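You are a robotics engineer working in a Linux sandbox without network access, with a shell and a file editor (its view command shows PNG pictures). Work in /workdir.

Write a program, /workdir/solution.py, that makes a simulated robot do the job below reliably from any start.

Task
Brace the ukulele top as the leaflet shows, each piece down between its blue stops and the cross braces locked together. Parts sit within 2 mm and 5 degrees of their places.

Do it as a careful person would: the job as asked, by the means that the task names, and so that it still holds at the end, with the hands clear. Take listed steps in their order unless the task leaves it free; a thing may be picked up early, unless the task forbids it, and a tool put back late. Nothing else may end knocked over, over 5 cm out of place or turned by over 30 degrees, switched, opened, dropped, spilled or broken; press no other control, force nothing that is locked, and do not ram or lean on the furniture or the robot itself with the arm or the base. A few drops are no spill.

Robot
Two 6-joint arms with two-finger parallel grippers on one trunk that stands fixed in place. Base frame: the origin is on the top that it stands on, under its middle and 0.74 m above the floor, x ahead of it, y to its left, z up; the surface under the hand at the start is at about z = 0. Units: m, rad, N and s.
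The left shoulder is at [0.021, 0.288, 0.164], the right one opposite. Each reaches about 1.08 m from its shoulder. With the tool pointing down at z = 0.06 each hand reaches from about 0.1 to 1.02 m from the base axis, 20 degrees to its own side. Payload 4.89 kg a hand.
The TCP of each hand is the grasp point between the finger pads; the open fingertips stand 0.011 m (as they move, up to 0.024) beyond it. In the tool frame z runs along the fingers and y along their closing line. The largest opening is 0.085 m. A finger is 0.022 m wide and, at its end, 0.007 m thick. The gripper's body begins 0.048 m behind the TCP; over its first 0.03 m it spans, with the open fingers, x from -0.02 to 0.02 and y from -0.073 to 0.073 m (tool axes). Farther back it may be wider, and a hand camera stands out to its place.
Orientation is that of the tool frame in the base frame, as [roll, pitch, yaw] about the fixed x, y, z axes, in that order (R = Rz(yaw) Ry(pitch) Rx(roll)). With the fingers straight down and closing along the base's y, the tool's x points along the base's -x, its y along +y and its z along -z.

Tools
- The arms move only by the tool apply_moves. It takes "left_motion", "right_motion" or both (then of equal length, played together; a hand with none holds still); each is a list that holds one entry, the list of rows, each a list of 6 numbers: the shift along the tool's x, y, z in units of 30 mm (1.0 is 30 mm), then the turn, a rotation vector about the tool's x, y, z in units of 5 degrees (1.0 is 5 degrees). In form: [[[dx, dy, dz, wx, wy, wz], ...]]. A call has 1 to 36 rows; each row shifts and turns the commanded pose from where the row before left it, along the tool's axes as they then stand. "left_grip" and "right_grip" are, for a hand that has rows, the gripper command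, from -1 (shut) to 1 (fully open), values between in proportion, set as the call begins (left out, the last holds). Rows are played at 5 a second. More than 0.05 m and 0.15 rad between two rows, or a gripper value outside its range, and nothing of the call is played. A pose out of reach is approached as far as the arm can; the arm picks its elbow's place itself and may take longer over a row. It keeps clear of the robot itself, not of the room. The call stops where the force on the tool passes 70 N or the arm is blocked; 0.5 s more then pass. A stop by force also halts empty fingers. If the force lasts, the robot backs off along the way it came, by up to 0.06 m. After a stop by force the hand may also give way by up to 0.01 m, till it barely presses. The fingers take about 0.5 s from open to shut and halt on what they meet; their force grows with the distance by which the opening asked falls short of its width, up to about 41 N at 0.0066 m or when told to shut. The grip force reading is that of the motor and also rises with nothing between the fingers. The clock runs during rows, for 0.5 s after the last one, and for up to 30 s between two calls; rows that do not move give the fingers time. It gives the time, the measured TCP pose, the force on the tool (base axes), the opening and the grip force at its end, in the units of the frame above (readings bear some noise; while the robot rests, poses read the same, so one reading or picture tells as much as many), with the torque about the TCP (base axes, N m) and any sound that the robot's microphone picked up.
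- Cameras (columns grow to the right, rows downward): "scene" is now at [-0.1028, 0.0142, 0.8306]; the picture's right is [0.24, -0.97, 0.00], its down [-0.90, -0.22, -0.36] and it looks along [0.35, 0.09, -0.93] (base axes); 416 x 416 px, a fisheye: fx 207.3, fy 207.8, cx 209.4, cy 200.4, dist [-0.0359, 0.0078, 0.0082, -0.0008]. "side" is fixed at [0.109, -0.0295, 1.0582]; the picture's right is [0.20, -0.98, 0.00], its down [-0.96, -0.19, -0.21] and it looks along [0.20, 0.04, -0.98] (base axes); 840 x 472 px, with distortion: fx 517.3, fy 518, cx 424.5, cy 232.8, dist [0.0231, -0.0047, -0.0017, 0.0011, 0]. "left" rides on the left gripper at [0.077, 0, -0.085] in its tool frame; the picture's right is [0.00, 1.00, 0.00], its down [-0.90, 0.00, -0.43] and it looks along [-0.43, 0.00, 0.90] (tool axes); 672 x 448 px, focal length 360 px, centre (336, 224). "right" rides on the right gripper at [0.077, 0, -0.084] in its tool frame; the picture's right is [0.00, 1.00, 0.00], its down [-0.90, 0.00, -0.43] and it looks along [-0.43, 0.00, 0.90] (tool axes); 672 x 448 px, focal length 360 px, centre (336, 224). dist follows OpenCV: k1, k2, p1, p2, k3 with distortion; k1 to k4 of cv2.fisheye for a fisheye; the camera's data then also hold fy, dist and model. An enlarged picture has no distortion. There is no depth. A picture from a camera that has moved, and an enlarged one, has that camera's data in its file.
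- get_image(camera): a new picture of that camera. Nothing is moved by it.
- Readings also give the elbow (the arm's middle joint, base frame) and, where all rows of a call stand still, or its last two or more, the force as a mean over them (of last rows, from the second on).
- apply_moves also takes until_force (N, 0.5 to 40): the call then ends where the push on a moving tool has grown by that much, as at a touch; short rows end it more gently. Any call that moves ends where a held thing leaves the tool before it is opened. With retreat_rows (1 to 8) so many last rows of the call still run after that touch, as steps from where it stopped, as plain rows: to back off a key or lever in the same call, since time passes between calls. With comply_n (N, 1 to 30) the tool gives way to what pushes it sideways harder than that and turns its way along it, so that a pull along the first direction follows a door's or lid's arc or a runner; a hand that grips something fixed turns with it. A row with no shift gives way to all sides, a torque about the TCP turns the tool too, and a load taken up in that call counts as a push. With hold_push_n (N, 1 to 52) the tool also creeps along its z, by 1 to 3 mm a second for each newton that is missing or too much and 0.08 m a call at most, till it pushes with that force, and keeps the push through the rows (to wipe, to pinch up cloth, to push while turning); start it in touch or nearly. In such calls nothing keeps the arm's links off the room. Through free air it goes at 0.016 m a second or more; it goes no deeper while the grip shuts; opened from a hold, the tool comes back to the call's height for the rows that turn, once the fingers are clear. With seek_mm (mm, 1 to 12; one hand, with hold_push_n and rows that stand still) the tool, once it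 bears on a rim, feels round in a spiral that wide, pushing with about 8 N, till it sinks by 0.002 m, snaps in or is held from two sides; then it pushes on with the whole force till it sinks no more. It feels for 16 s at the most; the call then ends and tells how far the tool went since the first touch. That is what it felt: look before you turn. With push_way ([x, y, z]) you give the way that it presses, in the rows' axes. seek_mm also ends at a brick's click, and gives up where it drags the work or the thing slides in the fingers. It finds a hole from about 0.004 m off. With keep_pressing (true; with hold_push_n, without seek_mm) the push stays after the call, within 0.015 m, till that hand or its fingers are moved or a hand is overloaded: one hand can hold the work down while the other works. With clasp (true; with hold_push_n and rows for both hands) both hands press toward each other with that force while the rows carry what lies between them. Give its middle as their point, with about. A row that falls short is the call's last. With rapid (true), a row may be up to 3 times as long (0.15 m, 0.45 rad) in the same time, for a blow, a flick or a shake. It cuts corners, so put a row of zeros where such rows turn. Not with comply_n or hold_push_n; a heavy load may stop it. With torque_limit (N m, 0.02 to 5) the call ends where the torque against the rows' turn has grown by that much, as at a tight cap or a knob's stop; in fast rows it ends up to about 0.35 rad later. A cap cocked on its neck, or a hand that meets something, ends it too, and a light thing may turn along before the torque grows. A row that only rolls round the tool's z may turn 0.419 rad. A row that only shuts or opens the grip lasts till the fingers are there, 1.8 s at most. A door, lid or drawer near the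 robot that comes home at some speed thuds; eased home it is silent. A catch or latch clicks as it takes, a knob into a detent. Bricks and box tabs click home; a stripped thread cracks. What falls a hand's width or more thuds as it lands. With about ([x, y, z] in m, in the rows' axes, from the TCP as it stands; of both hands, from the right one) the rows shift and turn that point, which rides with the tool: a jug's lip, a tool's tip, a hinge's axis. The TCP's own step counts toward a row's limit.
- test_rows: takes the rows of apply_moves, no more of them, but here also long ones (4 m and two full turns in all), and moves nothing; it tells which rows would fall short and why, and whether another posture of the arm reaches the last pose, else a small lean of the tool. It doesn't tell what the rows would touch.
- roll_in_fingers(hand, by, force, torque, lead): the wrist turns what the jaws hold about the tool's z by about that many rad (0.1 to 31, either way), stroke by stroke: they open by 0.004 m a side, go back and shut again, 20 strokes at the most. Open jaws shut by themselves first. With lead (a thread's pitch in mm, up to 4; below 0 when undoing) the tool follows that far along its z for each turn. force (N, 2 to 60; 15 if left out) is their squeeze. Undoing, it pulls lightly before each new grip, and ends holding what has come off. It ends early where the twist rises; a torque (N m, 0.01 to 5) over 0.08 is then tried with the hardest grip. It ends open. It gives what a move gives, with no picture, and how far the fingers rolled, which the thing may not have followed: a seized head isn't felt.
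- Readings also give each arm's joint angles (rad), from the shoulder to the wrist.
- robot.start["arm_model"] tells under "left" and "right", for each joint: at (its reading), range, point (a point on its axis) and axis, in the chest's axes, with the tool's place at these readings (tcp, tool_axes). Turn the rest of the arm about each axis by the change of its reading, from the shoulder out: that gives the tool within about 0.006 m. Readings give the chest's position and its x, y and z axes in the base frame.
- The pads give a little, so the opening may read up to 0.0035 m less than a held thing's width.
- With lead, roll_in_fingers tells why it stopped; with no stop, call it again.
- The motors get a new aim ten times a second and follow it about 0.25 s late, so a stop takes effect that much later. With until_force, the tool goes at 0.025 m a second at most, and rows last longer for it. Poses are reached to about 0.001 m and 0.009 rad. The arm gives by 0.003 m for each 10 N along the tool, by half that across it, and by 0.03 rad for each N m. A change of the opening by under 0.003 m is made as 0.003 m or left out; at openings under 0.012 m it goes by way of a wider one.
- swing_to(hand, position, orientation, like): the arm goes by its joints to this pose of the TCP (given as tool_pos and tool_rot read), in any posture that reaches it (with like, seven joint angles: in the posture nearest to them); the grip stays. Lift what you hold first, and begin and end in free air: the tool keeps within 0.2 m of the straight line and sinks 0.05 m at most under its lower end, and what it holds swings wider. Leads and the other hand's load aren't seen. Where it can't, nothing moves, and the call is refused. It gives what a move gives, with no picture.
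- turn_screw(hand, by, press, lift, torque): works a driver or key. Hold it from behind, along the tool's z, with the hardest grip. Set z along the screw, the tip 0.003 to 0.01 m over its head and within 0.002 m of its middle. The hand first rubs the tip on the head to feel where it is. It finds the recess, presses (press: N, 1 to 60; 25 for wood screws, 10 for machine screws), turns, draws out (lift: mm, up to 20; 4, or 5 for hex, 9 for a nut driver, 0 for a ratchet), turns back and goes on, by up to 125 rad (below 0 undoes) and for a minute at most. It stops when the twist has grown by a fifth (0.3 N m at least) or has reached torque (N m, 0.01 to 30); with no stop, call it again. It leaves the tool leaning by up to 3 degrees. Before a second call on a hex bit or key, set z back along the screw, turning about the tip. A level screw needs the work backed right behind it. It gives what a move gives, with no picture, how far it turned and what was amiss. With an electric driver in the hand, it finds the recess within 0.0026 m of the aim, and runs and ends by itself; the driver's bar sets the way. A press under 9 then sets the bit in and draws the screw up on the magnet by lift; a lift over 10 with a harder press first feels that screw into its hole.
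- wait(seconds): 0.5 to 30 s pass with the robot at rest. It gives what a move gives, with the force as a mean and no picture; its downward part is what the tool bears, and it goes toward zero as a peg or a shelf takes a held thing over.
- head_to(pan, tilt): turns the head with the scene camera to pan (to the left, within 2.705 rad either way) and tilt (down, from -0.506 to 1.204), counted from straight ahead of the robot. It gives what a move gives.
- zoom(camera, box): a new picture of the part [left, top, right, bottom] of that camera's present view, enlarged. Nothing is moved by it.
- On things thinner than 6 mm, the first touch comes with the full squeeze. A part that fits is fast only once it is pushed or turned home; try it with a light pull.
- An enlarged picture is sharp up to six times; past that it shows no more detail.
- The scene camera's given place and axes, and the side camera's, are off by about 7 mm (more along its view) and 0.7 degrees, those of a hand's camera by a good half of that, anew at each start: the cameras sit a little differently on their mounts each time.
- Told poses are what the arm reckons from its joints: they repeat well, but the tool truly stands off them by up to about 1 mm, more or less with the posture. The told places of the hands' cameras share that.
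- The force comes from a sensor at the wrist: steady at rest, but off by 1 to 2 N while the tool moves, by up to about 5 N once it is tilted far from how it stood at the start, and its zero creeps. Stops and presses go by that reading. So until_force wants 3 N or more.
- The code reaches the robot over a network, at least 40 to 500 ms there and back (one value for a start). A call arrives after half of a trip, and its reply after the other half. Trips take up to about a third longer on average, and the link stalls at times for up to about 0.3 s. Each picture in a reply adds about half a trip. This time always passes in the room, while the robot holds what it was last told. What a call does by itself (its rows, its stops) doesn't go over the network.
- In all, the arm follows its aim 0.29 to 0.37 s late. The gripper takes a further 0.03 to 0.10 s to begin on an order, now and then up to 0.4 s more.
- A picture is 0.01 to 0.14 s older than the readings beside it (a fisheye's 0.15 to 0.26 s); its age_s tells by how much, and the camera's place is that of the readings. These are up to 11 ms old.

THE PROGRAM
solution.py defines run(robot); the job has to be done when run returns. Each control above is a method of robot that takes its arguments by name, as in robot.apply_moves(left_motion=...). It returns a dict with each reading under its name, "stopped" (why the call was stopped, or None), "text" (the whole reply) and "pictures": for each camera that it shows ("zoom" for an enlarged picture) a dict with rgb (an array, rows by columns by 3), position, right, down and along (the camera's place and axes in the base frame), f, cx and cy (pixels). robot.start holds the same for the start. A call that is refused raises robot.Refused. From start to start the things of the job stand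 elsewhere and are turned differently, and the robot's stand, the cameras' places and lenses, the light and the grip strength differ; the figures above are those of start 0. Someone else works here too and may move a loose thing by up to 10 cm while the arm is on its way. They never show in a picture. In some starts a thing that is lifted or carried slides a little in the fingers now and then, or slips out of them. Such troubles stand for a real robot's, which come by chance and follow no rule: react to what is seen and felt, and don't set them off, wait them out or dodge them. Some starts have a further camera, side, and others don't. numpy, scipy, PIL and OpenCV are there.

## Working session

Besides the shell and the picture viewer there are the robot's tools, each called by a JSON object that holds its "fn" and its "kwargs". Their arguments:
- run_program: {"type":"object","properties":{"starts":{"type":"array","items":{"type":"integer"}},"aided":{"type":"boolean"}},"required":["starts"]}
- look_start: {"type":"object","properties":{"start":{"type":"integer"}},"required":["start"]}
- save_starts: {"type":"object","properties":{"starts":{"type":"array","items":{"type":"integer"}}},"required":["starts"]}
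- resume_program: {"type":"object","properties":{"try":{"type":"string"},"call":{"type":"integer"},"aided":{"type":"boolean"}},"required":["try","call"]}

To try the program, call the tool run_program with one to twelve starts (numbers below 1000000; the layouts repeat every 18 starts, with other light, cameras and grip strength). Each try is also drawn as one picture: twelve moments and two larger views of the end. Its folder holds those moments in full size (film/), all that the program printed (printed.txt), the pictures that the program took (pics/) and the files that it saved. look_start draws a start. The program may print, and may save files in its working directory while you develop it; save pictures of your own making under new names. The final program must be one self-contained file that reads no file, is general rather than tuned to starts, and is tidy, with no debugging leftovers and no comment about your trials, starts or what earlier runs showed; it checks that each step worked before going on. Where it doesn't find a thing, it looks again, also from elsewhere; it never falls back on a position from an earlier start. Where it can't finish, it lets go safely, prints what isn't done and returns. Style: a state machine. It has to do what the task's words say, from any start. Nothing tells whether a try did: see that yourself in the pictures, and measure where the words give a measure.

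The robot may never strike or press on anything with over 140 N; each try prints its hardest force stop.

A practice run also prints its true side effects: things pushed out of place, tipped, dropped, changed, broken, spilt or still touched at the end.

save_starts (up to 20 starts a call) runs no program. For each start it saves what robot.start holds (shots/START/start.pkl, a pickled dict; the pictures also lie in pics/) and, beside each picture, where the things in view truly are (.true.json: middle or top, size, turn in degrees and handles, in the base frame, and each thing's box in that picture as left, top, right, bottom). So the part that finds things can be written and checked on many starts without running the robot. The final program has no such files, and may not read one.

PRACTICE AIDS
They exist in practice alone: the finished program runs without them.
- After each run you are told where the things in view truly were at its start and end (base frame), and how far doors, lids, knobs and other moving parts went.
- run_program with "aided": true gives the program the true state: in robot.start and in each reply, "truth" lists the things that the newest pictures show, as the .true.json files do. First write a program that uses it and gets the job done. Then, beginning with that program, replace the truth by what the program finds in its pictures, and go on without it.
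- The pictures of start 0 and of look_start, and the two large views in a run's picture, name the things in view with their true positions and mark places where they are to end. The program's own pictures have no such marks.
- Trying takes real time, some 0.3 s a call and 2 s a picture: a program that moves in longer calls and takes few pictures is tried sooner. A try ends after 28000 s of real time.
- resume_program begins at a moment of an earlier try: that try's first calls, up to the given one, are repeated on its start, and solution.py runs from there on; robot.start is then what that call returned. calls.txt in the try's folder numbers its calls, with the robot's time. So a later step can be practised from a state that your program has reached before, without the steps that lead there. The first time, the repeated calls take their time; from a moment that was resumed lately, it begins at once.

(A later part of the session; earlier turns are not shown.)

{"fn": "run_program", "kwargs": {"starts": [135,136,137,138,139,140,141,142,143,144,145,146]}}

```text
start 135: the program ran to its end; ended at 566 s after 245 calls; force stops 0; side effects: none; picture: runs/032_start135/film.png
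truly, at the start (base frame, m): lower cross brace middle [0.425, -0.139, 0.008], turned 6.0 degrees; upper cross brace middle [0.375, -0.215, 0.008], turned -17.0 degrees; straight brace middle [0.628, -0.187, 0.008], turned 28.0 degrees; bridge plate middle [0.391, 0.297, 0.012], turned -75.0 degrees; ukulele neck block middle [0.29, 0.307, 0.026], turned 161.0 degrees; ukulele end block middle [0.461, 0.344, 0.029], turned -87.0 degrees; leaflet middle [0.698, 0.107, 0.133], turned -91.0 degrees; wing nut middle [0.418, -0.34, 0.009], turned -54.0 degrees; bridge plate rest middle [0.391, 0.297, 0.005], turned -75.0 degrees; wing nut middle [0.368, -0.34, 0.009], turned -66.0 degrees; drilled fretboard middle [0.528, -0.57, 0.015], turned -90.0 degrees; wing nut middle [0.318, -0.34, 0.009], turned -78.0 degrees
truly, at the end (base frame, m): lower cross brace middle [0.384, 0.05, 0.029], turned -45.0 degrees; upper cross brace middle [0.352, 0.05, 0.029], turned -135.0 degrees; straight brace middle [0.368, 0.168, 0.028], turned 0.0 degrees; bridge plate middle [0.368, -0.008, 0.023], turned 0.0 degrees; ukulele neck block middle [0.368, 0.21, 0.047], turned -180.0 degrees; ukulele end block middle [0.368, -0.076, 0.05], turned -180.0 degrees; truss rod middle [0.465, -0.57, 0.017], turned -90.0 degrees; drilled fretboard middle [0.528, -0.57, 0.015], turned -90.0 degrees; fretboard rest middle [0.503, -0.57, 0.006], turned -90.0 degrees; wing nut middle [0.418, -0.34, 0.009], turned -54.0 degrees; leaflet middle [0.447, 0.77, 0.133], turned -90.0 degrees; wing nut middle [0.368, -0.34, 0.009], turned -66.0 degrees; scrap tray middle [0.253, 0.52, 0.015], turned -90.0 degrees; wing nut middle [0.318, -0.34, 0.009], turned -78.0 degrees; bridge plate rest middle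 [0.391, 0.297, 0.005], turned -75.0 degrees; leaflet middle [0.692, -0.73, 0.133], turned -90.0 degrees
The top is braced.

start 136: the program ran to its end; ended at 636 s after 266 calls; force stops 0; side effects: none; picture: runs/032_start136/film.png
truly, at the start (base frame, m): lower cross brace middle [0.32, -0.108, 0.008], turned -2.0 degrees; upper cross brace middle [0.327, -0.193, 0.008], turned -29.0 degrees; straight brace middle [0.532, -0.156, 0.008], turned 14.0 degrees; bridge plate middle [0.27, 0.36, 0.012], turned -92.0 degrees; ukulele neck block middle [0.334, 0.472, 0.026], turned -15.0 degrees; ukulele end block middle [0.364, 0.362, 0.029], turned -89.0 degrees; leaflet middle [0.622, 0.178, 0.133], turned -93.0 degrees; wing nut middle [0.368, -0.29, 0.009], turned -54.0 degrees; wing nut middle [0.318, -0.29, 0.009], turned -66.0 degrees; bridge plate rest middle [0.27, 0.36, 0.005], turned -92.0 degrees; wing nut middle [0.268, -0.29, 0.009], turned -78.0 degrees
truly, at the end (base frame, m): lower cross brace middle [0.334, 0.1, 0.029], turned -45.0 degrees; upper cross brace middle [0.301, 0.1, 0.029], turned -135.0 degrees; straight brace middle [0.318, 0.218, 0.028], turned 0.0 degrees; bridge plate middle [0.318, 0.042, 0.023], turned -180.0 degrees; ukulele neck block middle [0.318, 0.26, 0.047], turned 0.0 degrees; ukulele end block middle [0.318, -0.026, 0.05], turned 180.0 degrees; truss rod middle [0.415, -0.52, 0.017], turned -90.0 degrees; drilled fretboard middle [0.478, -0.52, 0.015], turned -90.0 degrees; fretboard rest middle [0.453, -0.52, 0.006], turned -90.0 degrees; leaflet middle [0.642, -0.68, 0.133], turned -90.0 degrees; wing nut middle [0.368, -0.29, 0.009], turned -54.0 degrees; bridge plate rest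 middle [0.27, 0.36, 0.005], turned -92.0 degrees; leaflet middle [0.397, 0.82, 0.133], turned -90.0 degrees; wing nut middle [0.318, -0.29, 0.009], turned -66.0 degrees; scrap tray middle [0.203, 0.57, 0.015], turned -90.0 degrees; wing nut middle [0.268, -0.29, 0.009], turned -78.0 degrees
The top is braced.

start 137: the program ran to its end; ended at 716 s after 330 calls; force stops 0; side effects: none; picture: runs/032_start137/film.png
truly, at the start (base frame, m): lower cross brace middle [0.404, -0.127, 0.008], turned -3.0 degrees; upper cross brace middle [0.357, -0.214, 0.008], turned 11.0 degrees; straight brace middle [0.526, -0.211, 0.008], turned 136.0 degrees; bridge plate middle [0.33, 0.309, 0.012], turned -61.0 degrees; ukulele neck block middle [0.519, 0.31, 0.026], turned -82.0 degrees; ukulele end block middle [0.451, 0.319, 0.029], turned -84.0 degrees; leaflet middle [0.692, 0.07, 0.133], turned -90.0 degrees; wing nut middle [0.418, -0.34, 0.009], turned -54.0 degrees; bridge plate rest middle [0.33, 0.309, 0.005], turned -61.0 degrees; wing nut middle [0.368, -0.34, 0.009], turned -66.0 degrees; wing nut middle [0.318, -0.34, 0.009], turned -78.0 degrees
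truly, at the end (base frame, m): lower cross brace middle [0.384, 0.049, 0.029], turned -45.0 degrees; upper cross brace middle [0.352, 0.049, 0.029], turned -135.0 degrees; straight brace middle [0.368, 0.168, 0.028], turned -180.0 degrees; bridge plate middle [0.368, -0.008, 0.023], turned 0.0 degrees; ukulele neck block middle [0.368, 0.21, 0.047], turned 0.0 degrees; ukulele end block middle [0.368, -0.076, 0.05], turned 0.0 degrees; truss rod middle [0.465, -0.57, 0.017], turned -90.0 degrees; drilled fretboard middle [0.528, -0.57, 0.015], turned -90.0 degrees; fretboard rest middle [0.503, -0.57, 0.006], turned -90.0 degrees; wing nut middle [0.418, -0.34, 0.009], turned -54.0 degrees; leaflet middle [0.447, 0.77, 0.133], turned -90.0 degrees; wing nut middle [0.368, -0.34, 0.009], turned -66.0 degrees; scrap tray middle [0.253, 0.52, 0.015], turned -90.0 degrees; wing nut middle [0.318, -0.34, 0.009], turned -78.0 degrees; bridge plate rest middle [0.33, 0.309, 0.005], turned -61.0 degrees; wing nut middle [0.268, -0.34, 0.009], turned -90.0 degrees
straight brace, seat: stopped in row 6 (right hand): the held thing left the tool; the commanded pose is now the measured one
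straight brace, seat: stopped in row 5 (right hand): the held thing left the tool; the commanded pose is now the measured one
straight brace, pick: it does not sit right in the fingers
straight brace, seat: stopped in row 9 (left hand): the held thing left the tool; the commanded pose is now the measured one
The top is braced.

start 138: the program ran to its end; ended at 521 s after 238 calls; force stops 0; side effects: none; picture: runs/032_start138/film.png
truly, at the start (base frame, m): lower cross brace middle [0.347, -0.143, 0.008], turned -180.0 degrees; upper cross brace middle [0.273, -0.198, 0.008], turned 1.0 degrees; straight brace middle [0.587, -0.241, 0.008], turned 56.0 degrees; bridge plate middle [0.343, 0.333, 0.012], turned -79.0 degrees; ukulele neck block middle [0.35, 0.425, 0.026], turned -47.0 degrees; ukulele end block middle [0.469, 0.291, 0.029], turned -70.0 degrees; leaflet middle [0.663, 0.115, 0.133], turned -87.0 degrees; wing nut middle [0.418, -0.34, 0.009], turned -54.0 degrees; wing nut middle [0.368, -0.34, 0.009], turned -66.0 degrees; bridge plate rest middle [0.343, 0.333, 0.005], turned -79.0 degrees; wing nut middle [0.318, -0.34, 0.009], turned -78.0 degrees
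truly, at the end (base frame, m): lower cross brace middle [0.384, 0.05, 0.029], turned -45.0 degrees; upper cross brace middle [0.352, 0.05, 0.029], turned -135.0 degrees; straight brace middle [0.368, 0.168, 0.028], turned 0.0 degrees; bridge plate middle [0.368, -0.008, 0.023], turned -180.0 degrees; ukulele neck block middle [0.368, 0.21, 0.047], turned 0.0 degrees; ukulele end block middle [0.368, -0.076, 0.05], turned 0.0 degrees; truss rod middle [0.465, -0.57, 0.017], turned -90.0 degrees; drilled fretboard middle [0.528, -0.57, 0.015], turned -90.0 degrees; fretboard rest middle [0.503, -0.57, 0.006], turned -90.0 degrees; leaflet middle [0.447, 0.77, 0.133], turned -90.0 degrees; wing nut middle [0.418, -0.34, 0.009], turned -54.0 degrees; wing nut middle [0.368, -0.34, 0.009], turned -66.0 degrees; scrap tray middle [0.253, 0.52, 0.015], turned -90.0 degrees; bridge plate rest middle [0.343, 0.333, 0.005], turned -79.0 degrees; wing nut middle [0.318, -0.34, 0.009], turned -78.0 degrees; wing nut middle [0.268, -0.34, 0.009], turned -90.0 degrees
The top is braced.

start 139: the program ran to its end; ended at 493 s after 241 calls; force stops 0; side effects: none; picture: runs/032_start139/film.png
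truly, at the start (base frame, m): lower cross brace middle [0.36, -0.138, 0.008], turned -5.0 degrees; upper cross brace middle [0.326, -0.223, 0.008], turned 15.0 degrees; straight brace middle [0.529, -0.246, 0.008], turned 145.0 degrees; bridge plate middle [0.333, 0.333, 0.012], turned -122.0 degrees; ukulele neck block middle [0.497, 0.319, 0.026], turned 141.0 degrees; ukulele end block middle [0.438, 0.329, 0.029], turned -96.0 degrees; leaflet middle [0.661, 0.1, 0.133], turned -94.0 degrees; wing nut middle [0.418, -0.34, 0.009], turned -54.0 degrees; wing nut middle [0.368, -0.34, 0.009], turned -66.0 degrees; wing nut middle [0.318, -0.34, 0.009], turned -78.0 degrees; wing nut middle [0.268, -0.34, 0.009], turned -90.0 degrees; bridge plate rest middle [0.333, 0.333, 0.005], turned -122.0 degrees
truly, at the end (base frame, m): lower cross brace middle [0.384, 0.05, 0.029], turned -45.0 degrees; upper cross brace middle [0.352, 0.049, 0.029], turned -135.0 degrees; straight brace middle [0.368, 0.168, 0.028], turned 180.0 degrees; bridge plate middle [0.368, -0.008, 0.023], turned 180.0 degrees; ukulele neck block middle [0.368, 0.21, 0.047], turned -180.0 degrees; ukulele end block middle [0.368, -0.076, 0.05], turned 180.0 degrees; truss rod middle [0.465, -0.57, 0.017], turned -90.0 degrees; drilled fretboard middle [0.528, -0.57, 0.015], turned -90.0 degrees; fretboard rest middle [0.503, -0.57, 0.006], turned -90.0 degrees; wing nut middle [0.418, -0.34, 0.009], turned -54.0 degrees; leaflet middle [0.447, 0.77, 0.133], turned -90.0 degrees; wing nut middle [0.368, -0.34, 0.009], turned -66.0 degrees; wing nut middle [0.318, -0.34, 0.009], turned -78.0 degrees; bridge plate rest middle [0.333, 0.333, 0.005], turned -122.0 degrees; wing nut middle [0.268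, -0.34, 0.009], turned -90.0 degrees; leaflet middle [0.692, -0.73, 0.133], turned -90.0 degrees
The top is braced.

start 140: the program ran to its end; ended at 738 s after 345 calls; force stops 0; side effects: none; picture: runs/032_start140/film.png
truly, at the start (base frame, m): lower cross brace middle [0.339, -0.13, 0.008], turned -4.0 degrees; upper cross brace middle [0.265, -0.208, 0.008], turned 0.0 degrees; straight brace middle [0.559, -0.208, 0.008], turned -91.0 degrees; bridge plate middle [0.39, 0.325, 0.012], turned -87.0 degrees; ukulele neck block middle [0.289, 0.296, 0.026], turned -135.0 degrees; ukulele end block middle [0.48, 0.304, 0.029], turned -59.0 degrees; leaflet middle [0.679, 0.161, 0.133], turned -85.0 degrees; wing nut middle [0.418, -0.34, 0.009], turned -54.0 degrees; bridge plate rest middle [0.39, 0.325, 0.005], turned -87.0 degrees; wing nut middle [0.368, -0.34, 0.009], turned -66.0 degrees; wing nut middle [0.318, -0.34, 0.009], turned -78.0 degrees
truly, at the end (base frame, m): lower cross brace middle [0.384, 0.05, 0.029], turned -45.0 degrees; upper cross brace middle [0.351, 0.049, 0.029], turned -135.0 degrees; straight brace middle [0.368, 0.168, 0.028], turned -180.0 degrees; bridge plate middle [0.368, -0.008, 0.023], turned -180.0 degrees; ukulele neck block middle [0.368, 0.21, 0.047], turned -180.0 degrees; ukulele end block middle [0.368, -0.076, 0.05], turned -180.0 degrees; truss rod middle [0.465, -0.57, 0.017], turned -90.0 degrees; drilled fretboard middle [0.528, -0.57, 0.015], turned -90.0 degrees; fretboard rest middle [0.503, -0.57, 0.006], turned -90.0 degrees; leaflet middle [0.447, 0.77, 0.133], turned -90.0 degrees; wing nut middle [0.418, -0.34, 0.009], turned -54.0 degrees; wing nut middle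 [0.368, -0.34, 0.009], turned -66.0 degrees; bridge plate rest middle [0.39, 0.325, 0.005], turned -87.0 degrees; scrap tray middle [0.253, 0.52, 0.015], turned -90.0 degrees; wing nut middle [0.318, -0.34, 0.009], turned -78.0 degrees; wing nut middle [0.268, -0.34, 0.009], turned -90.0 degrees
bridge plate, seat: stopped in row 21 (left hand): the held thing left the tool; the commanded pose is now the measured one
end block, seat: stopped in row 14 (left hand): the held thing left the tool; the commanded pose is now the measured one
end block, check: it is not down
The top is braced.

start 141: the program ran to its end; ended at 618 s after 269 calls; force stops 0; side effects: none; picture: runs/032_start141/film.png
truly, at the start (base frame, m): lower cross brace middle [0.147, -0.142, 0.008], turned 4.0 degrees; upper cross brace middle [0.281, -0.188, 0.008], turned 6.0 degrees; straight brace middle [0.455, -0.223, 0.008], turned -65.0 degrees; bridge plate middle [0.214, 0.324, 0.012], turned -111.0 degrees; ukulele neck block middle [0.499, 0.348, 0.026], turned 171.0 degrees; ukulele end block middle [0.411, 0.323, 0.029], turned -115.0 degrees; leaflet middle [0.633, 0.01, 0.133], turned -86.0 degrees; wing nut middle [0.368, -0.34, 0.009], turned -54.0 degrees; drilled fretboard middle [0.478, -0.57, 0.015], turned -90.0 degrees; wing nut middle [0.318, -0.34, 0.009], turned -66.0 degrees; fretboard rest middle [0.453, -0.57, 0.006], turned -90.0 degrees; bridge plate rest middle [0.214, 0.324, 0.005], turned -111.0 degrees
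truly, at the end (base frame, m): lower cross brace middle [0.334, 0.05, 0.029], turned -45.0 degrees; upper cross brace middle [0.302, 0.049, 0.029], turned -135.0 degrees; straight brace middle [0.318, 0.168, 0.028], turned 0.0 degrees; bridge plate middle [0.318, -0.008, 0.023], turned -180.0 degrees; ukulele neck block middle [0.318, 0.21, 0.047], turned -180.0 degrees; ukulele end block middle [0.318, -0.076, 0.05], turned -180.0 degrees; truss rod middle [0.415, -0.57, 0.017], turned -90.0 degrees; drilled fretboard middle [0.478, -0.57, 0.015], turned -90.0 degrees; fretboard rest middle [0.453, -0.57, 0.006], turned -90.0 degrees; leaflet middle [0.397, 0.77, 0.133], turned -90.0 degrees; wing nut middle [0.368, -0.34, 0.009], turned -54.0 degrees; leaflet middle [0.642, -0.73, 0.133], turned -90.0 degrees; wing nut middle [0.318, -0.34, 0.009], turned -66.0 degrees; wing nut middle [0.268, -0.34, 0.009], turned -78.0 degrees; scrap tray middle [0.203, 0.52, 0.015], turned -90.0 degrees
straight brace, pick: the fingers did not shut on it
The top is braced.

start 142: the program ran to its end; ended at 566 s after 240 calls; force stops 0; side effects: none; picture: runs/032_start142/film.png
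truly, at the start (base frame, m): lower cross brace middle [0.283, -0.15, 0.008], turned 3.0 degrees; upper cross brace middle [0.264, -0.211, 0.008], turned 15.0 degrees; straight brace middle [0.489, -0.245, 0.008], turned 85.0 degrees; bridge plate middle [0.375, 0.332, 0.012], turned -68.0 degrees; ukulele neck block middle [0.295, 0.295, 0.026], turned 119.0 degrees; ukulele end block middle [0.497, 0.33, 0.029], turned -107.0 degrees; leaflet middle [0.666, 0.023, 0.133], turned -93.0 degrees; wing nut middle [0.418, -0.34, 0.009], turned -54.0 degrees; wing nut middle [0.368, -0.34, 0.009], turned -66.0 degrees; wing nut middle [0.318, -0.34, 0.009], turned -78.0 degrees; bridge plate rest middle [0.375, 0.332, 0.005], turned -68.0 degrees; wing nut middle [0.268, -0.34, 0.009], turned -90.0 degrees
truly, at the end (base frame, m): lower cross brace middle [0.385, 0.049, 0.029], turned -45.0 degrees; upper cross brace middle [0.352, 0.05, 0.029], turned -135.0 degrees; straight brace middle [0.368, 0.168, 0.028], turned 0.0 degrees; bridge plate middle [0.368, -0.008, 0.023], turned 180.0 degrees; ukulele neck block middle [0.368, 0.21, 0.047], turned -180.0 degrees; ukulele end block middle [0.368, -0.076, 0.05], turned -180.0 degrees; truss rod middle [0.465, -0.57, 0.017], turned -90.0 degrees; drilled fretboard middle [0.528, -0.57, 0.015], turned -90.0 degrees; fretboard rest middle [0.503, -0.57, 0.006], turned -90.0 degrees; leaflet middle [0.447, 0.77, 0.133], turned -90.0 degrees; wing nut middle [0.418, -0.34, 0.009], turned -54.0 degrees; wing nut middle [0.368, -0.34, 0.009], turned -66.0 degrees; bridge plate rest middle [0.375, 0.332, 0.005], turned -68.0 degrees; scrap tray middle [0.253, 0.52, 0.015], turned -90.0 degrees; wing nut middle [0.318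, -0.34, 0.009], turned -78.0 degrees; wing nut middle [0.268, -0.34, 0.009], turned -90.0 degrees
The top is braced.

start 143: the program ran to its end; ended at 656 s after 249 calls; force stops 0; side effects: none; picture: runs/032_start143/film.png
truly, at the start (base frame, m): lower cross brace middle [0.379, -0.131, 0.008], turned -1.0 degrees; upper cross brace middle [0.321, -0.242, 0.008], turned -141.0 degrees; straight brace middle [0.508, -0.232, 0.008], turned 60.0 degrees; bridge plate middle [0.304, 0.342, 0.012], turned -108.0 degrees; ukulele neck block middle [0.199, 0.273, 0.026], turned -113.0 degrees; ukulele end block middle [0.417, 0.366, 0.029], turned -75.0 degrees; leaflet middle [0.663, 0.13, 0.133], turned -99.0 degrees; wing nut middle [0.418, -0.34, 0.009], turned -54.0 degrees; wing nut middle [0.368, -0.34, 0.009], turned -66.0 degrees; drilled fretboard middle [0.528, -0.57, 0.015], turned -90.0 degrees; truss rod middle [0.465, -0.57, 0.017], turned -90.0 degrees; fretboard rest middle [0.503, -0.57, 0.006], turned -90.0 degrees; wing nut middle [0.318, -0.34, 0.009], turned -78.0 degrees; bridge plate rest middle [0.304, 0.342, 0.005], turned -108.0 degrees; wing nut middle [0.268, -0.34, 0.009], turned -90.0 degrees
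truly, at the end (base frame, m): lower cross brace middle [0.384, 0.05, 0.028], turned -45.0 degrees; upper cross brace middle [0.351, 0.049, 0.029], turned -135.0 degrees; straight brace middle [0.368, 0.168, 0.028], turned 0.0 degrees; bridge plate middle [0.368, -0.008, 0.023], turned 180.0 degrees; ukulele neck block middle [0.367, 0.21, 0.047], turned -180.0 degrees; ukulele end block middle [0.368, -0.076, 0.05], turned 180.0 degrees; truss rod middle [0.465, -0.57, 0.017], turned -90.0 degrees; drilled fretboard middle [0.528, -0.57, 0.015], turned -90.0 degrees; fretboard rest middle [0.503, -0.57, 0.006], turned -90.0 degrees; leaflet middle [0.446, 0.77, 0.133], turned -90.0 degrees; wing nut middle [0.418, -0.34, 0.009], turned -54.0 degrees; wing nut middle [0.368, -0.34, 0.009], turned -66.0 degrees; scrap tray middle [0.253, 0.52, 0.015], turned -90.0 degrees; wing nut middle [0.318, -0.34, 0.009], turned -78.0 degrees; bridge plate rest middle [0.304, 0.342, 0.005], turned -108.0 degrees; wing nut middle [0.268, -0.34, 0.009], turned -90.0 degrees
The top is braced.

start 144: the program ran to its end; ended at 559 s after 247 calls; force stops 0; side effects: none; picture: runs/032_start144/film.png
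truly, at the start (base frame, m): lower cross brace middle [0.279, -0.179, 0.008], turned -3.0 degrees; upper cross brace middle [0.25, -0.283, 0.008], turned -17.0 degrees; straight brace middle [0.514, -0.248, 0.008], turned -68.0 degrees; bridge plate middle [0.327, 0.303, 0.012], turned -84.0 degrees; ukulele neck block middle [0.226, 0.274, 0.026], turned 115.0 degrees; ukulele end block middle [0.417, 0.282, 0.029], turned -70.0 degrees; leaflet middle [0.582, 0.081, 0.133], turned -88.0 degrees; bridge plate rest middle [0.327, 0.303, 0.005], turned -84.0 degrees; wing nut middle [0.368, -0.39, 0.009], turned -54.0 degrees; wing nut middle [0.318, -0.39, 0.009], turned -66.0 degrees
truly, at the end (base frame, m): lower cross brace middle [0.334, 0.0, 0.029], turned -45.0 degrees; upper cross brace middle [0.302, -0.001, 0.029], turned -135.0 degrees; straight brace middle [0.318, 0.118, 0.028], turned 0.0 degrees; bridge plate middle [0.318, -0.058, 0.023], turned 0.0 degrees; ukulele neck block middle [0.318, 0.16, 0.047], turned -180.0 degrees; ukulele end block middle [0.318, -0.126, 0.05], turned 0.0 degrees; leaflet middle [0.397, 0.72, 0.133], turned -90.0 degrees; drilled fretboard middle [0.478, -0.62, 0.015], turned -90.0 degrees; truss rod middle [0.415, -0.62, 0.017], turned -90.0 degrees; fretboard rest middle [0.453, -0.62, 0.006], turned -90.0 degrees; wing nut middle [0.368, -0.39, 0.009], turned -54.0 degrees; wing nut middle [0.318, -0.39, 0.009], turned -66.0 degrees; wing nut middle [0.268, -0.39, 0.009], turned -78.0 degrees; bridge plate rest middle [0.327, 0.303, 0.005], turned -84.0 degrees; scrap tray middle [0.203, 0.47, 0.015], turned -90.0 degrees; leaflet middle [0.642, -0.78, 0.133], turned -90.0 degrees
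The top is braced.

start 145: the program ran to its end; ended at 694 s after 282 calls; force stops 0; side effects: none; picture: runs/032_start145/film.png
truly, at the start (base frame, m): lower cross brace middle [0.379, -0.112, 0.008], turned 5.0 degrees; upper cross brace middle [0.332, -0.168, 0.008], turned 10.0 degrees; straight brace middle [0.535, -0.162, 0.008], turned 98.0 degrees; bridge plate middle [0.353, 0.387, 0.012], turned -73.0 degrees; ukulele neck block middle [0.602, 0.281, 0.026], turned -23.0 degrees; ukulele end block middle [0.533, 0.339, 0.029], turned -110.0 degrees; leaflet middle [0.684, 0.02, 0.133], turned -86.0 degrees; bridge plate rest middle [0.353, 0.387, 0.005], turned -73.0 degrees; wing nut middle [0.418, -0.29, 0.009], turned -54.0 degrees; wing nut middle [0.368, -0.29, 0.009], turned -66.0 degrees; wing nut middle [0.318, -0.29, 0.009], turned -78.0 degrees; wing nut middle [0.268, -0.29, 0.009], turned -90.0 degrees
truly, at the end (base frame, m): lower cross brace middle [0.384, 0.1, 0.029], turned -45.0 degrees; upper cross brace middle [0.352, 0.099, 0.029], turned -135.0 degrees; straight brace middle [0.368, 0.218, 0.028], turned -180.0 degrees; bridge plate middle [0.368, 0.042, 0.023], turned 180.0 degrees; ukulele neck block middle [0.368, 0.26, 0.047], turned 0.0 degrees; ukulele end block middle [0.368, -0.026, 0.05], turned -180.0 degrees; truss rod middle [0.465, -0.52, 0.017], turned -90.0 degrees; drilled fretboard middle [0.528, -0.52, 0.015], turned -90.0 degrees; fretboard rest middle [0.503, -0.52, 0.006], turned -90.0 degrees; bridge plate rest middle [0.353, 0.387, 0.005], turned -73.0 degrees; leaflet middle [0.692, -0.68, 0.133], turned -90.0 degrees; scrap tray middle [0.253, 0.57, 0.015], turned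 -90.0 degrees; wing nut middle [0.418, -0.29, 0.009], turned -54.0 degrees; wing nut middle [0.368, -0.29, 0.009], turned -66.0 degrees; leaflet middle [0.447, 0.82, 0.133], turned -90.0 degrees; wing nut middle [0.318, -0.29, 0.009], turned -78.0 degrees
The top is braced.

start 146: the program ran to its end; ended at 607 s after 278 calls; force stops 0; side effects: none; picture: runs/032_start146/film.png
truly, at the start (base frame, m): lower cross brace middle [0.202, -0.083, 0.008], turned -17.0 degrees; upper cross brace middle [0.256, -0.165, 0.008], turned -17.0 degrees; straight brace middle [0.383, -0.142, 0.008], turned -81.0 degrees; bridge plate middle [0.38, 0.383, 0.012], turned -108.0 degrees; ukulele neck block middle [0.262, 0.446, 0.026], turned 69.0 degrees; ukulele end block middle [0.499, 0.358, 0.029], turned -129.0 degrees; leaflet middle [0.601, 0.089, 0.133], turned -93.0 degrees; bridge plate rest middle [0.38, 0.383, 0.005], turned -108.0 degrees; wing nut middle [0.368, -0.29, 0.009], turned -54.0 degrees
truly, at the end (base frame, m): lower cross brace middle [0.334, 0.1, 0.029], turned -45.0 degrees; upper cross brace middle [0.301, 0.1, 0.029], turned -135.0 degrees; straight brace middle [0.318, 0.218, 0.028], turned 0.0 degrees; bridge plate middle [0.318, 0.042, 0.023], turned -180.0 degrees; ukulele neck block middle [0.318, 0.26, 0.047], turned 0.0 degrees; ukulele end block middle [0.318, -0.026, 0.05], turned 180.0 degrees; truss rod middle [0.415, -0.52, 0.017], turned -90.0 degrees; drilled fretboard middle [0.478, -0.52, 0.015], turned -90.0 degrees; fretboard rest middle [0.453, -0.52, 0.006], turned -90.0 degrees; leaflet middle [0.642, -0.68, 0.133], turned -90.0 degrees; bridge plate rest middle [0.38, 0.383,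 0.005], turned -108.0 degrees; wing nut middle [0.368, -0.29, 0.009], turned -54.0 degrees; leaflet middle [0.397, 0.82, 0.133], turned -90.0 degrees; wing nut middle [0.318, -0.29, 0.009], turned -66.0 degrees; scrap tray middle [0.203, 0.57, 0.015], turned -90.0 degrees; wing nut middle [0.268, -0.29, 0.009], turned -78.0 degrees
neck block, pick: the fingers did not shut on it
The top is braced.
```

```bash
cd /workdir; sed -n 420,900p solution.py
```

```text
        points, normals = [np.zeros((0, 3))], [np.zeros((0, 2))]
        spacing = 2.5 * math.sqrt(self.f / 360)
        for corners, uv in zip(body.corners, self.project(body.corners)):
            if (uv.max(0) < 0).any() or (uv.min(0) > self.size).any():
                continue
            ring = cv2.convexHull(uv.astype(np.float32), returnPoints=False)[:, 0]
            for i, j in zip(ring, np.roll(ring, -1)):
                along = uv[j] - uv[i]
                length = norm(along)
                if length < 4:
                    continue
                t = np.linspace(2 / length, 1 - 2 / length, min(40, int(length / spacing) + 1))[:, None]
                points.append(corners[i] + t * (corners[j] - corners[i]))
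                normals.append(np.tile([along[1], -along[0]], (len(t), 1)) / length)
        points, normals = np.vstack(points), np.vstack(normals)
        beyond = np.clip(np.round(self.project(points) + 2 * normals), 0, self.size - 1).astype(int)
        keep = self.shows(points, hiders) & ~self.covered(body)[beyond[:, 1], beyond[:, 0]]
        return points[keep], normals[keep]

    def edges(self, material, pixels, normals, reach):
        """How far along its normal from each pixel the material really ends, and how plainly."""
        steps = np.arange(-reach - 2.5, reach + 2.6, 0.5)
        uv = pixels[:, None] + steps[:, None] * normals[:, None]
        rgb, share = self.sample(self.rgb, uv), self.sample(self.maps[material], uv)
        slope = norm(rgb[:, 6:-4] - rgb[:, 4:-6], axis=2)
        drop = np.clip(share[:, :-10] - share[:, 10:], 0, None)
        at = steps[5:-5]
        rows = np.arange(len(pixels))
        inside = np.minimum(share[:, :-10] / 0.75, 1) ** 3
        best = (np.sqrt(slope) * drop * inside * (1 - 0.3 * (at / reach) ** 2)).argmax(1)
        near = slope * (abs(at - at[best, None]) <= 1.5)
        near = np.clip(near - 0.6 * near.max(1, keepdims=True), 1e-9, None)
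        return near @ at / near.sum(1), drop[rows, best]


def table_tint(tint):
    """The commonest of the greyish tints in a picture that is mostly table."""
    tint = tint[::3, ::3].reshape(-1, 2)
    middle = np.median(tint, 0)
    for radius in (0.15, 0.1, 0.07):
        middle = np.median(tint[norm(tint - middle, axis=1) < radius], 0)
    return middle


def fit(views, material, body, guess, doubt, reach, hiders=NOTHING, alike=NOTHING, calibrate=False):
    """Moves a body until its silhouette lies on the material's edges in the views.

    `doubt` tells how far the guess may be off along and about its own axes, in millimetres and
    degrees, and `reach` how far away an edge is first looked for. Edges that may belong to the
    body `alike` are left out. With `calibrate` the camera's mount is fitted too; otherwise views
    from several places may each be aimed a little amiss. Gives the pose and its support: the
    share of the silhouette that was found, with the most weight on its worst side.
    """
    lens, T, sways = views[0].lens, guess, np.zeros((len(views), 2))
    units = np.array([MM] * 3 + [DEG] * 3)
    swaying = not calibrate and apart(views[0].told, views[-1].told) > 0.01
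    doubts = np.r_[doubt * units, MOUNT_DOUBT * units * calibrate, np.full(sways.size, SWAY * swaying)]
    stiffness = 1 / (doubts + 1e-8) ** 2
    blind = [cv2.dilate(np.float32(view.covered(alike)), np.ones((7, 7))) for view in views]
    for shrink in (1, 0.6, 0.3, 0.15, 0.15):
        rows, misses, weights, spans, total = [], [], [], [], 0
        for i, view in enumerate(views):
            eye = view.eye
            scale = view.f / apart(eye, T)
            span = max(2.5, reach * shrink * scale)
            points, normals = view.outline(body.at(T), hiders)
            total += len(points)
            clear = view.sample(blind[i], view.project(points)) < 0.5 if len(points) else []
            if not any(clear):
                continue
            points, normals = points[clear], normals[clear]
            miss, plain = view.edges(material, view.project(points) + view.f * sways[i], normals, span)
            d = apply(inverse(eye), points)
            pull = np.c_[normals, -(normals * d[:, :2]).sum(1) / d[:, 2]] * view.f / d[:, 2:]
            own = pull @ eye[:3, :3].T @ T[:3, :3]
            sway = np.kron(np.eye(len(views))[i], view.f * normals)
            rows.append(np.hstack([own, np.cross(apply(inverse(T), points), own), -pull, -np.cross(d, pull), sway]))
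            misses.append(miss)
            weights.append(np.clip(5 * plain - 0.5, 0, 1))
            spans.append(np.full(len(miss), max(0.6, 0.25 * MM * scale, 0.3 * span - 0.2)))
        if not rows:
            return guess, 0.0
        J, miss, weight, span = np.vstack(rows), *map(np.concatenate, (misses, weights, spans))
        strayed = np.r_[offset(guess, T), offset(pose(), lens.mount) * calibrate, sways.ravel()]
        step = np.zeros(len(doubts))
        for softness in (4, 2, 1, 1, 1):
            w = weight / (1 + ((miss - J @ step) / (span * softness)) ** 2) / (2 * span) ** 2
            step = np.linalg.solve(J.T * w @ J + np.diag(stiffness), J.T @ (w * miss) - stiffness * strayed)
        T = T @ twist(*step[:6])
        lens.mount = lens.mount @ twist(*step[6:12] * calibrate)
        sways += step[12:].reshape(-1, 2)
    found = (weight > 0.3) & (abs(miss - J @ step) < np.maximum(2, 1.5 * MM * norm(J[:, :3], axis=1)))
    facing = np.round(np.arctan2(J[:, 1], J[:, 0]) / (math.pi / 2)) % 4
    worst = min(found[facing == side].mean() for side in np.unique(facing))
    return T, (2 * worst + found.sum() / total) / 3 * min(1, 4 * len(found) / total)


# ---------------------------------------------------------------- finding

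BENCH = pose(0.0, -0.6)
BENCH_SHAPE = (850, 1300)
RESTING, LEANING = (5, 5, 0.2, 0.05, 0.05, 5), (8, 8, 8, 8, 8, 5)


def find_board(view, parts, least=7):
    """The board's frame from the pattern of its blue stops, or None if too few of them match."""
    frame = raised(BENCH, TOP_HEIGHT + STOP_HEIGHT / 2)
    blue = np.uint8(view.plan(view.maps["stop"], frame, BENCH_SHAPE) > 0.3)
    _, _, stats, centres = cv2.connectedComponentsWithStats(cv2.dilate(blue, np.ones((3, 3))))
    area = stats[:, cv2.CC_STAT_AREA]
    seen = (centres[(area > 60) & (area < 1200)] * MM + frame[:2, 3]) @ [1, 1j]
    model = np.array([apply(part.place, part.size * (end, 0, 0)) for part in parts for end in (0.5, -0.5)]) @ [1, 1j, 0]
    best, found = least, None
    for (a, b), (p, q) in itertools.product(itertools.combinations(seen, 2), itertools.permutations(model, 2)):
        if abs(a - b) < 0.12 or abs(abs(a - b) - abs(p - q)) > 0.006:
            continue
        turn = np.exp(1j * np.angle((a - b) / (p - q)))
        origin = (a + b - turn * (p + q)) / 2
        misses = abs((origin + turn * model)[:, None] - seen).min(1)
        score = np.clip(1 - (misses / 0.008) ** 2, 0, None).sum()
        if score > best:
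            best, found = score, pose(origin.real, origin.imag, TOP_HEIGHT, np.angle(turn))
    return found


def measure_board(views, parts, stops, board):
    """The board's frame and the support for it, with the camera's mount fitted along the way.

    The board was found in the first view. The second is from the opposite side, where the
    mount's error shifts it the other way, and the third is from close by.
    """
    lens, opposite = views[0].lens, find_board(views[1], parts, least=4)
    if opposite is not None and apart(board, opposite) < 0.07:
        error = (board - opposite)[:3, 3] / 2
        board, lens.mount = pose(*-error) @ board, lens.mount @ pose(*error @ views[1].eye[:3, :3])
    for some, reach in ((views[:2], 0.008), (views, 0.004)):
        board, support = fit(some, "stop", stops, board, (10, 10, 0.3, 0.05, 0.05, 3), reach, calibrate=True)
    return board, support


def find_footprints(view, material, size, level):
    """Frames at which a box of this size, standing at this level, fills a patch of the material."""
    length, width = np.round(size[:2] / MM).astype(int)
    share = np.where(view.covered(view.own), np.float32(0.4), view.maps[material])
    foot = np.minimum(*(view.plan(share, raised(BENCH, z), BENCH_SHAPE, 0.4) for z in (level, level + size[2])))
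    ground = cv2.morphologyEx(foot, cv2.MORPH_OPEN, np.ones((width + 20, width + 20)))
    foot = (foot - ground) / (1.05 - ground)
    patches = cv2.dilate(np.uint8(foot > 0.45), np.ones((13, 13)))
    _, _, stats, _ = cv2.connectedComponentsWithStats(patches)
    found = []
    for label, (left, top, w, h, area) in enumerate(stats):
        if label == 0 or area < 0.7 * (length + 12) * (width + 12) or math.hypot(w, h) < length:
            continue
        side = min(500, int(math.hypot(w, h)) + 16)
        middle = BENCH @ pose((left + w / 2) * MM, (top + h / 2) * MM, level)
        for yaw in np.linspace(0, math.pi, max(36, length // 2), endpoint=False):
            frame = middle @ pose(yaw=yaw) @ pose(-side / 2 * MM, -side / 2 * MM)
            warp = (inverse(BENCH) @ frame)[:2, [0, 1, 3]] * [1, 1, 1 / MM]
            patch = cv2.warpAffine(foot, warp, (side, side), flags=cv2.INTER_LINEAR | cv2.WARP_INVERSE_MAP)
            score = box_score(patch, length, width)
            peaks = (score > 0.3) & (score == cv2.dilate(score, np.ones((15, 15))))
            found += [(score[row, column], frame @ pose(column * MM, row * MM)) for row, column in np.argwhere(peaks)]
    ends = np.array([[-1, 0, 0], [1, 0, 0]]) * (size[0] / 2 + 0.006)
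    frames = []
    for _, T in sorted(found, key=lambda f: -f[0]):
        if view.shows(apply(T, ends)).all() and all(apart(T, other) > 0.012 for other in frames):
            frames.append(T)
    return frames[:6]


def box_score(patch, length, width):
    """For each pixel, how well a rectangle centred there is filled inside and clear outside."""
    def both(image, shift, axis):
        return np.roll(image, shift, axis), np.roll(image, -shift, axis)

    end = min(16, length // 3)
    inside = np.minimum(cv2.blur(patch, (length - 2, width - 2)),
                        np.minimum(*both(cv2.blur(patch, (end, width - 2)), (length - end) // 2 - 3, 1)))
    sides = np.maximum(*both(cv2.blur(patch, (length, 3)), width // 2 + 4, 0))
    ends = np.maximum(*both(cv2.blur(patch, (5, width)), length // 2 + 6, 1))
    return inside - 0.8 * np.maximum(sides, ends)


def find_leaflet(view, board):
    """The frame at the middle of the standing leaflet's front edge, or None."""
    white = np.log(view.rgb.min(-1) + 6)
    white[view.covered(view.own + BOARD.at(board))] = np.nan

    def rise(image, axis):
        step = np.roll(image, -4, axis) - np.roll(image, 4, axis)
        return np.nan_to_num(np.clip(step / 0.15, -1, 1))

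    best = (0.35, None)
    for yaw in np.arange(-30, 31) * DEG:
        frame = pose(*board[:2, 3], 0, yaw) @ pose(0.1, -0.5)
        score = cv2.blur(rise(view.plan(white, frame, (450, 1000), np.nan), 1), (5, LEAFLET_WIDTH))
        row, column = np.unravel_index(score.argmax(), score.shape)
        if score[row, column] > best[0]:
            best = (score[row, column], frame @ pose(column * MM, row * MM))
    if best[1] is None:
        return None
    face = best[1] @ twist(y=-0.4, ry=LEAFLET_LEAN - math.pi / 2)
    sides = rise(view.plan(white, face, (280, 800), np.nan), 0).mean(1)
    score = np.minimum(sides[:-LEAFLET_WIDTH], -sides[LEAFLET_WIDTH:])
    return best[1] @ pose(y=(score.argmax() + LEAFLET_WIDTH / 2) * MM - 0.4) if score.max() > 0.25 else None


def fit_part(views, part, T, doubt, reach, hiders, frame=None):
    """Fits the part near the pose T. The doubt counts along the frame's axes, or along level ones."""
    frame = part.level_frame(T) if frame is None else frame
    inner = inverse(frame) @ T
    frame, support = fit(views, part.wood, part.blank.at(inner), frame, doubt, reach, hiders, bodies(part.kin))
    return frame @ inner, support


def resting_height(part, T, board):
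    """The height of the face that the part, in this place, most likely rests on."""
    below = part.blank.at(at_height(T, 0.0))
    if below.clearance(BOARD.at(at_height(board, 0.01))) < 0:
        return TOP_HEIGHT
    return min((0.0, part.foot), key=lambda z: abs(z - part.blank.at(T).points[:, 2].min()))


def sight_part(view, part, board, ruled_out, known, hiders):
    """The likeliest pose of the part in this view, or None.

    It is not looked for at the places ruled out, where the known pieces are seen, or well
    inside another workplace.
    """
    best, found, taken = 0.4, None, np.float32(view.covered(known))
    for lie, level in itertools.product(part.lies(), {0.0, part.foot, TOP_HEIGHT}):
        size = part.extent(lie)
        if part.brace:
            size[2] = BRACE_END * MM
        for frame in find_footprints(view, part.wood, size, level):
            seed, spine = frame @ lie, part.spine(frame @ lie)
            free = view.shows(spine, hiders) * (1 - view.sample(taken, view.project(spine)))
            foreign = abs(offset(board, frame)[0]) > WORKPLACE * MM + 0.1
            if foreign or free.mean() < 0.6 or any(apart(seed @ part.middle, T) < 0.02 for T in ruled_out):
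                continue
            oddness = 0.1 * (level != resting_height(part, seed, board)) + 0.1 * (lie[2, 2] < 0.5)
            for doubt, reach, odder in ((RESTING, 0.006, 0.0), (LEANING, 0.007, 0.2)):
                T, support = fit_part([view], part, seed, doubt, reach, hiders)
                score = support - oddness - odder - 0.05 * (level < part.foot)
                if score > best:
                    best, found = score, T
    return found


def measure_part(views, part, board, hiders):
    """The part's pose from views of two sides, however it lies, and the support for it."""
    fits = []
    for lift, slope in itertools.product((0, 0.016, -0.016, 0.032), (0, 0.2, -0.2)):
        for lie, yaw in itertools.product(part.lies(), (0,) if part.brace else (0, math.pi / 2)):
            T = part.level_frame(part.at) @ twist(z=lift, ry=slope) @ pose(z=-part.extent(lie)[2] / 2, yaw=yaw) @ lie
            for reach in (0.012, 0.004):
                T, support = fit_part(views, part, T, LEANING, reach, hiders)
            fits.append((support - 0.15, T, support))
            frame = part.level_frame(T)
            T = frame @ squared(inverse(frame) @ T) @ inverse(part.middle)
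            T = raised(T, resting_height(part, T, board) - part.blank.at(T).points[:, 2].min())
            T, support = fit_part(views, part, T, RESTING, 0.004, hiders)
            fits.append((support - 0.04 * (T[2, 2] < 0.5), T, support))
        _, best, support = max(fits, key=lambda f: f[0])
        if support > 0.85:
            break
    return best, support


def is_gone(view, part, hiders):
    """Whether the view shows that the part is not where it was."""
    points = part.spine(part.at)
    points = points[view.shows(points, hiders)]
    return len(points) > 5 and view.sample(view.maps[part.wood], view.project(points)).mean() < 0.25


def notch_seen(view, part, T):
    """How plainly the view shows a gap where this part, lying at T, has its notch."""
    gap = box(NOTCH_AT - 3, NOTCH_AT + 3, -4, 4, 0, 16)
    window = view.covered(gap.at(T)) & ~view.covered(part.body.at(T) + view.own)
    window = cv2.erode(np.uint8(window), np.ones((3, 3))) > 0
    return 1 - float(np.quantile(view.maps[part.wood][window], 0.4)) if window.sum() > 20 else 0.0


# ---------------------------------------------------------------- moving

TRAVEL = 0.33           # height at which an empty hand passes over everything on the bench
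PARK = (0.45, 0.5, 0.36)        # where the left hand waits; the right one waits opposite
ELBOW_ROOM = 0.255      # how near to its own base an arm can bring its wrist
WRIST_ROOM = 0.06       # how far the wrist's joints keep from tall things
WALL_ROOM = 0.12        # how far from the wall the hand may turn freely


class Setback(Exception):
    """A step did not work out."""


class Unreachable(Setback):
    """The robot says that a move would fall short. Nothing has moved."""


class Arm:
    """One arm with its gripper and camera.

    `board` is the board's frame as this arm finds it, and `tall` what its wrist must not touch.
    """

    def __init__(self, robot, name, side):
        self.robot, self.name, self.side = robot, name, side
        self.readings, self.lens = robot.start, Lens()
        model = robot.start["arm_model"][name]
        self.real = [i for i, axis in enumerate(model["axis"]) if norm(axis) > 0.5]
        self.zero = np.array(model["at"])[self.real]
        self.limits = np.array(model["range"])[self.real]
        self.pivots = np.array(model["point"])[self.real] + robot.start["chest position"]
        self.axes = np.array(model["axis"])[self.real]
        self.axes /= norm(self.axes, axis=1)[:, None]
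        self.home = self.tool
        self.first_picture = robot.start["pictures"][name]
        self.board, self.tall, self.barred = None, NOTHING, []

    def read(self, key):
        return np.array(self.readings[f"{self.name}_{key}"])

    @property
    def tool(self):
        T = pose(*self.read("tool_pos"))
        T[:3, :3] = Rotation.from_euler("xyz", self.read("tool_rot")).as_matrix()
        return T

    @property
    def opening(self):
        return float(np.clip(self.read("grip_width"), 0, WIDE_OPEN).round(4))

    @property
    def holding(self):
        return self.opening > 0.004 and self.read("grip_force") > 10

    def forward(self, q):
        T, pivots, axes = pose(), [], []
        for pivot, axis, angle in zip(self.pivots, self.axes, q - self.zero):
            pivots.append(apply(T, pivot))
            axes.append(T[:3, :3] @ axis)
            step = twist(0, 0, 0, *(axis * angle))
            step[:3, 3] = pivot - step[:3, :3] @ pivot
            T = T @ step
        return T @ self.home, np.array(pivots), np.array(axes)

    def solve(self, goal):
        """The joint angles for this tool pose in the arm's usual posture, or None."""
        q = self.zero.copy()
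        q[5] += wrap(heading(goal) - heading(self.home)) * self.axes[5, 2]
        for _ in range(40):
            T, pivots, axes = self.forward(q)
            miss = offset(T, goal)
            if norm(miss) < 3e-4:
                q[5] = wrap(q[5])
                return q
            J = np.hstack([np.cross(axes, T[:3, 3] - pivots) @ T[:3, :3], axes @ T[:3, :3]]).T
            step = np.linalg.solve(J.T @ J + 1e-5 * np.eye(6), J.T @ miss)
            q = q + step * min(1, 0.3 / abs(step).max())
        return None

    def outwards(self, T):
        """Where the wrist is, seen from above the arm's base."""
        return backed(T, 0.22)[:2, 3] - self.pivots[0, :2]

    def radius(self, T):
        return norm(self.outwards(T))

    def reaches(self, goal):
        x, y = self.pivots[0, :2]
        own_base, trunk, other_base, other_hand = norm(
            goal[:2, 3] - [(x, y), (0, 0), (x, -y), (PARK[0], -self.side * PARK[1])], axis=1)
        if min(own_base, trunk) < 0.15 or other_base < 0.31 or other_hand < 0.23 or self.radius(goal) < ELBOW_ROOM:
            return False
        if any(norm(offset(T, goal) * [1, 1, 0.2, 0.1, 0.1, 0.1]) < 0.04 for T in self.barred):
            return False
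        q = self.solve(goal)
        if q is None or (q < self.limits[:, 0] + 0.04).any() or (q > self.limits[:, 1] - 0.04).any():
            return False
        return bool((self.tall.heights(self.forward(q)[1][3:]).max(-1) > WRIST_ROOM).all())

    def approaches(self, goal):
        """Whether the hand can come down from travelling height and go in along its fingers."""
        return all(map(self.reaches, (goal, backed(goal, 0.09), at_height(backed(goal, 0.09), TRAVEL))))

    def turn(self, start, goal):
        """The change of heading between two poses, the way round that the wrist allows."""
        turn = wrap(heading(goal) - heading(start))
        a, b = self.solve(start), self.solve(goal)
        if a is None or b is None:
            return turn
        by_joints = (b - a)[[0, 5]] @ self.axes[[0, 5], 2]
        return by_joints + wrap(turn - by_joints)

    def line(self, start, goal, pace):
        """Eased poses along the straight line, bent round the arm's own base."""
        turn = self.turn(start, goal)
        lean = offset(pose(yaw=turn) @ start, goal)[3:]
        n = math.ceil(max(apart(start, goal) / pace, (abs(turn) + norm(lean)) / 0.13)) + 2
        steps = np.minimum(np.minimum(np.arange(n), np.arange(n)[::-1]) * 0.4 + 0.3, 1)
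        nearest, path = min(ELBOW_ROOM, self.radius(start), self.radius(goal)), []
        for t in np.cumsum(steps) / steps.sum():
            T = pose(yaw=turn * t) @ start @ twist(0, 0, 0, *(lean * t))
            T[:3, 3] = start[:3, 3] + t * (goal[:3, 3] - start[:3, 3])
            T[:2, 3] += self.outwards(T) * max(0, nearest / self.radius(T) - 1)
            path.append(T)
        return path

    def path(self, goals, pace):
        poses = [self.tool]
        for goal in goals:
            if norm(offset(poses[-1], goal)) > 1e-5:
                poses += self.line(poses[-1], goal, pace)
        return poses[1:] or poses

    def rows(self, path):
        return [(offset(a, b) / ([0.03] * 3 + [5 * DEG] * 3)).tolist() for a, b in zip([self.tool] + path, path)]

    def test(self, *goals):
        """Asks the robot whether it can go through the goals, and bars the last one if it cannot."""
        path = self.path(goals, 0.04)
        rows = self.rows(path[::-math.ceil(len(path) / 36)][::-1])
        answer = self.robot.test_rows(**{self.name + "_motion": [rows]})["text"]
        if "every row is in reach" not in answer:
            self.barred.append(goals[-1])
            raise Unreachable(answer)

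    def play(self, path, opening=None, **options):
        """Sends the poses as rows. Tells whether a touch that was asked for ended them."""
        if opening is not None:
            options[self.name + "_grip"] = float(np.clip(2 * opening / WIDE_OPEN - 1, -1, 1))
        rows = self.rows(path)
        for first in range(0, len(rows), 36):
            self.readings = self.robot.apply_moves(**{self.name + "_motion": [rows[first:first + 36]]}, **options)
            stopped = self.readings["stopped"] or ("out of reach" in self.readings["text"] and "out of reach")
            if stopped and "until_force" in options and "force on the tool" in stopped:
                return True
            if stopped:
                raise Setback(stopped)
        return False

    def go(self, *goals, opening=None, pace=0.04):
        """Moves through the goals in free air."""
        path = self.path(goals, pace)
        self.play(path + [path[-1]] * 2, opening)

    def off_wall(self, T):
        """The pose, drawn back from the wall if it is too near for the hand to turn."""
        if self.board is None:
            return T
        lack = apply(inverse(self.board), T[:3, 3])[1] + WALL_ROOM - WALL.points[:, 1].min()
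        return pose(*-max(0, lack) * self.board[:3, 1]) @ T

    def travel(self, goal, opening=None):
        """Takes the empty hand up, over the bench and down to the goal."""
        if opening is not None and self.tool[2, 3] < 0.12:
            self.go(at_height(self.tool, 0.15))
        start, end = (at_height(T, max(TRAVEL, T[2, 3])) for T in (self.tool, goal))
        goals = start, self.off_wall(start), self.off_wall(end), end, goal
        self.test(*goals)
        self.go(*goals, opening=opening)

    def park(self):
        spot = hanging(*np.multiply(PARK, (1, self.side, 1)), math.pi)
        if apart(self.tool, spot) > 0.01:
            self.travel(spot)

    def draw_in(self):
        """Brings the raised hand a little nearer to the middle of its arm's reach."""
        way = np.array([0.42, 0.25 * self.side]) - self.tool[:2, 3]
        self.go(pose(*way * min(1, 0.08 / norm(way))) @ self.tool)

    def feel(self, goal, force, pace=0.005):
        """Moves slowly towards the goal. Tells whether something was touched on the way."""
        return self.play(self.path([goal], pace), until_force=force)

    def settle(self, goal, point):
        """Brings the tool over the goal, above all this point of its frame.
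```

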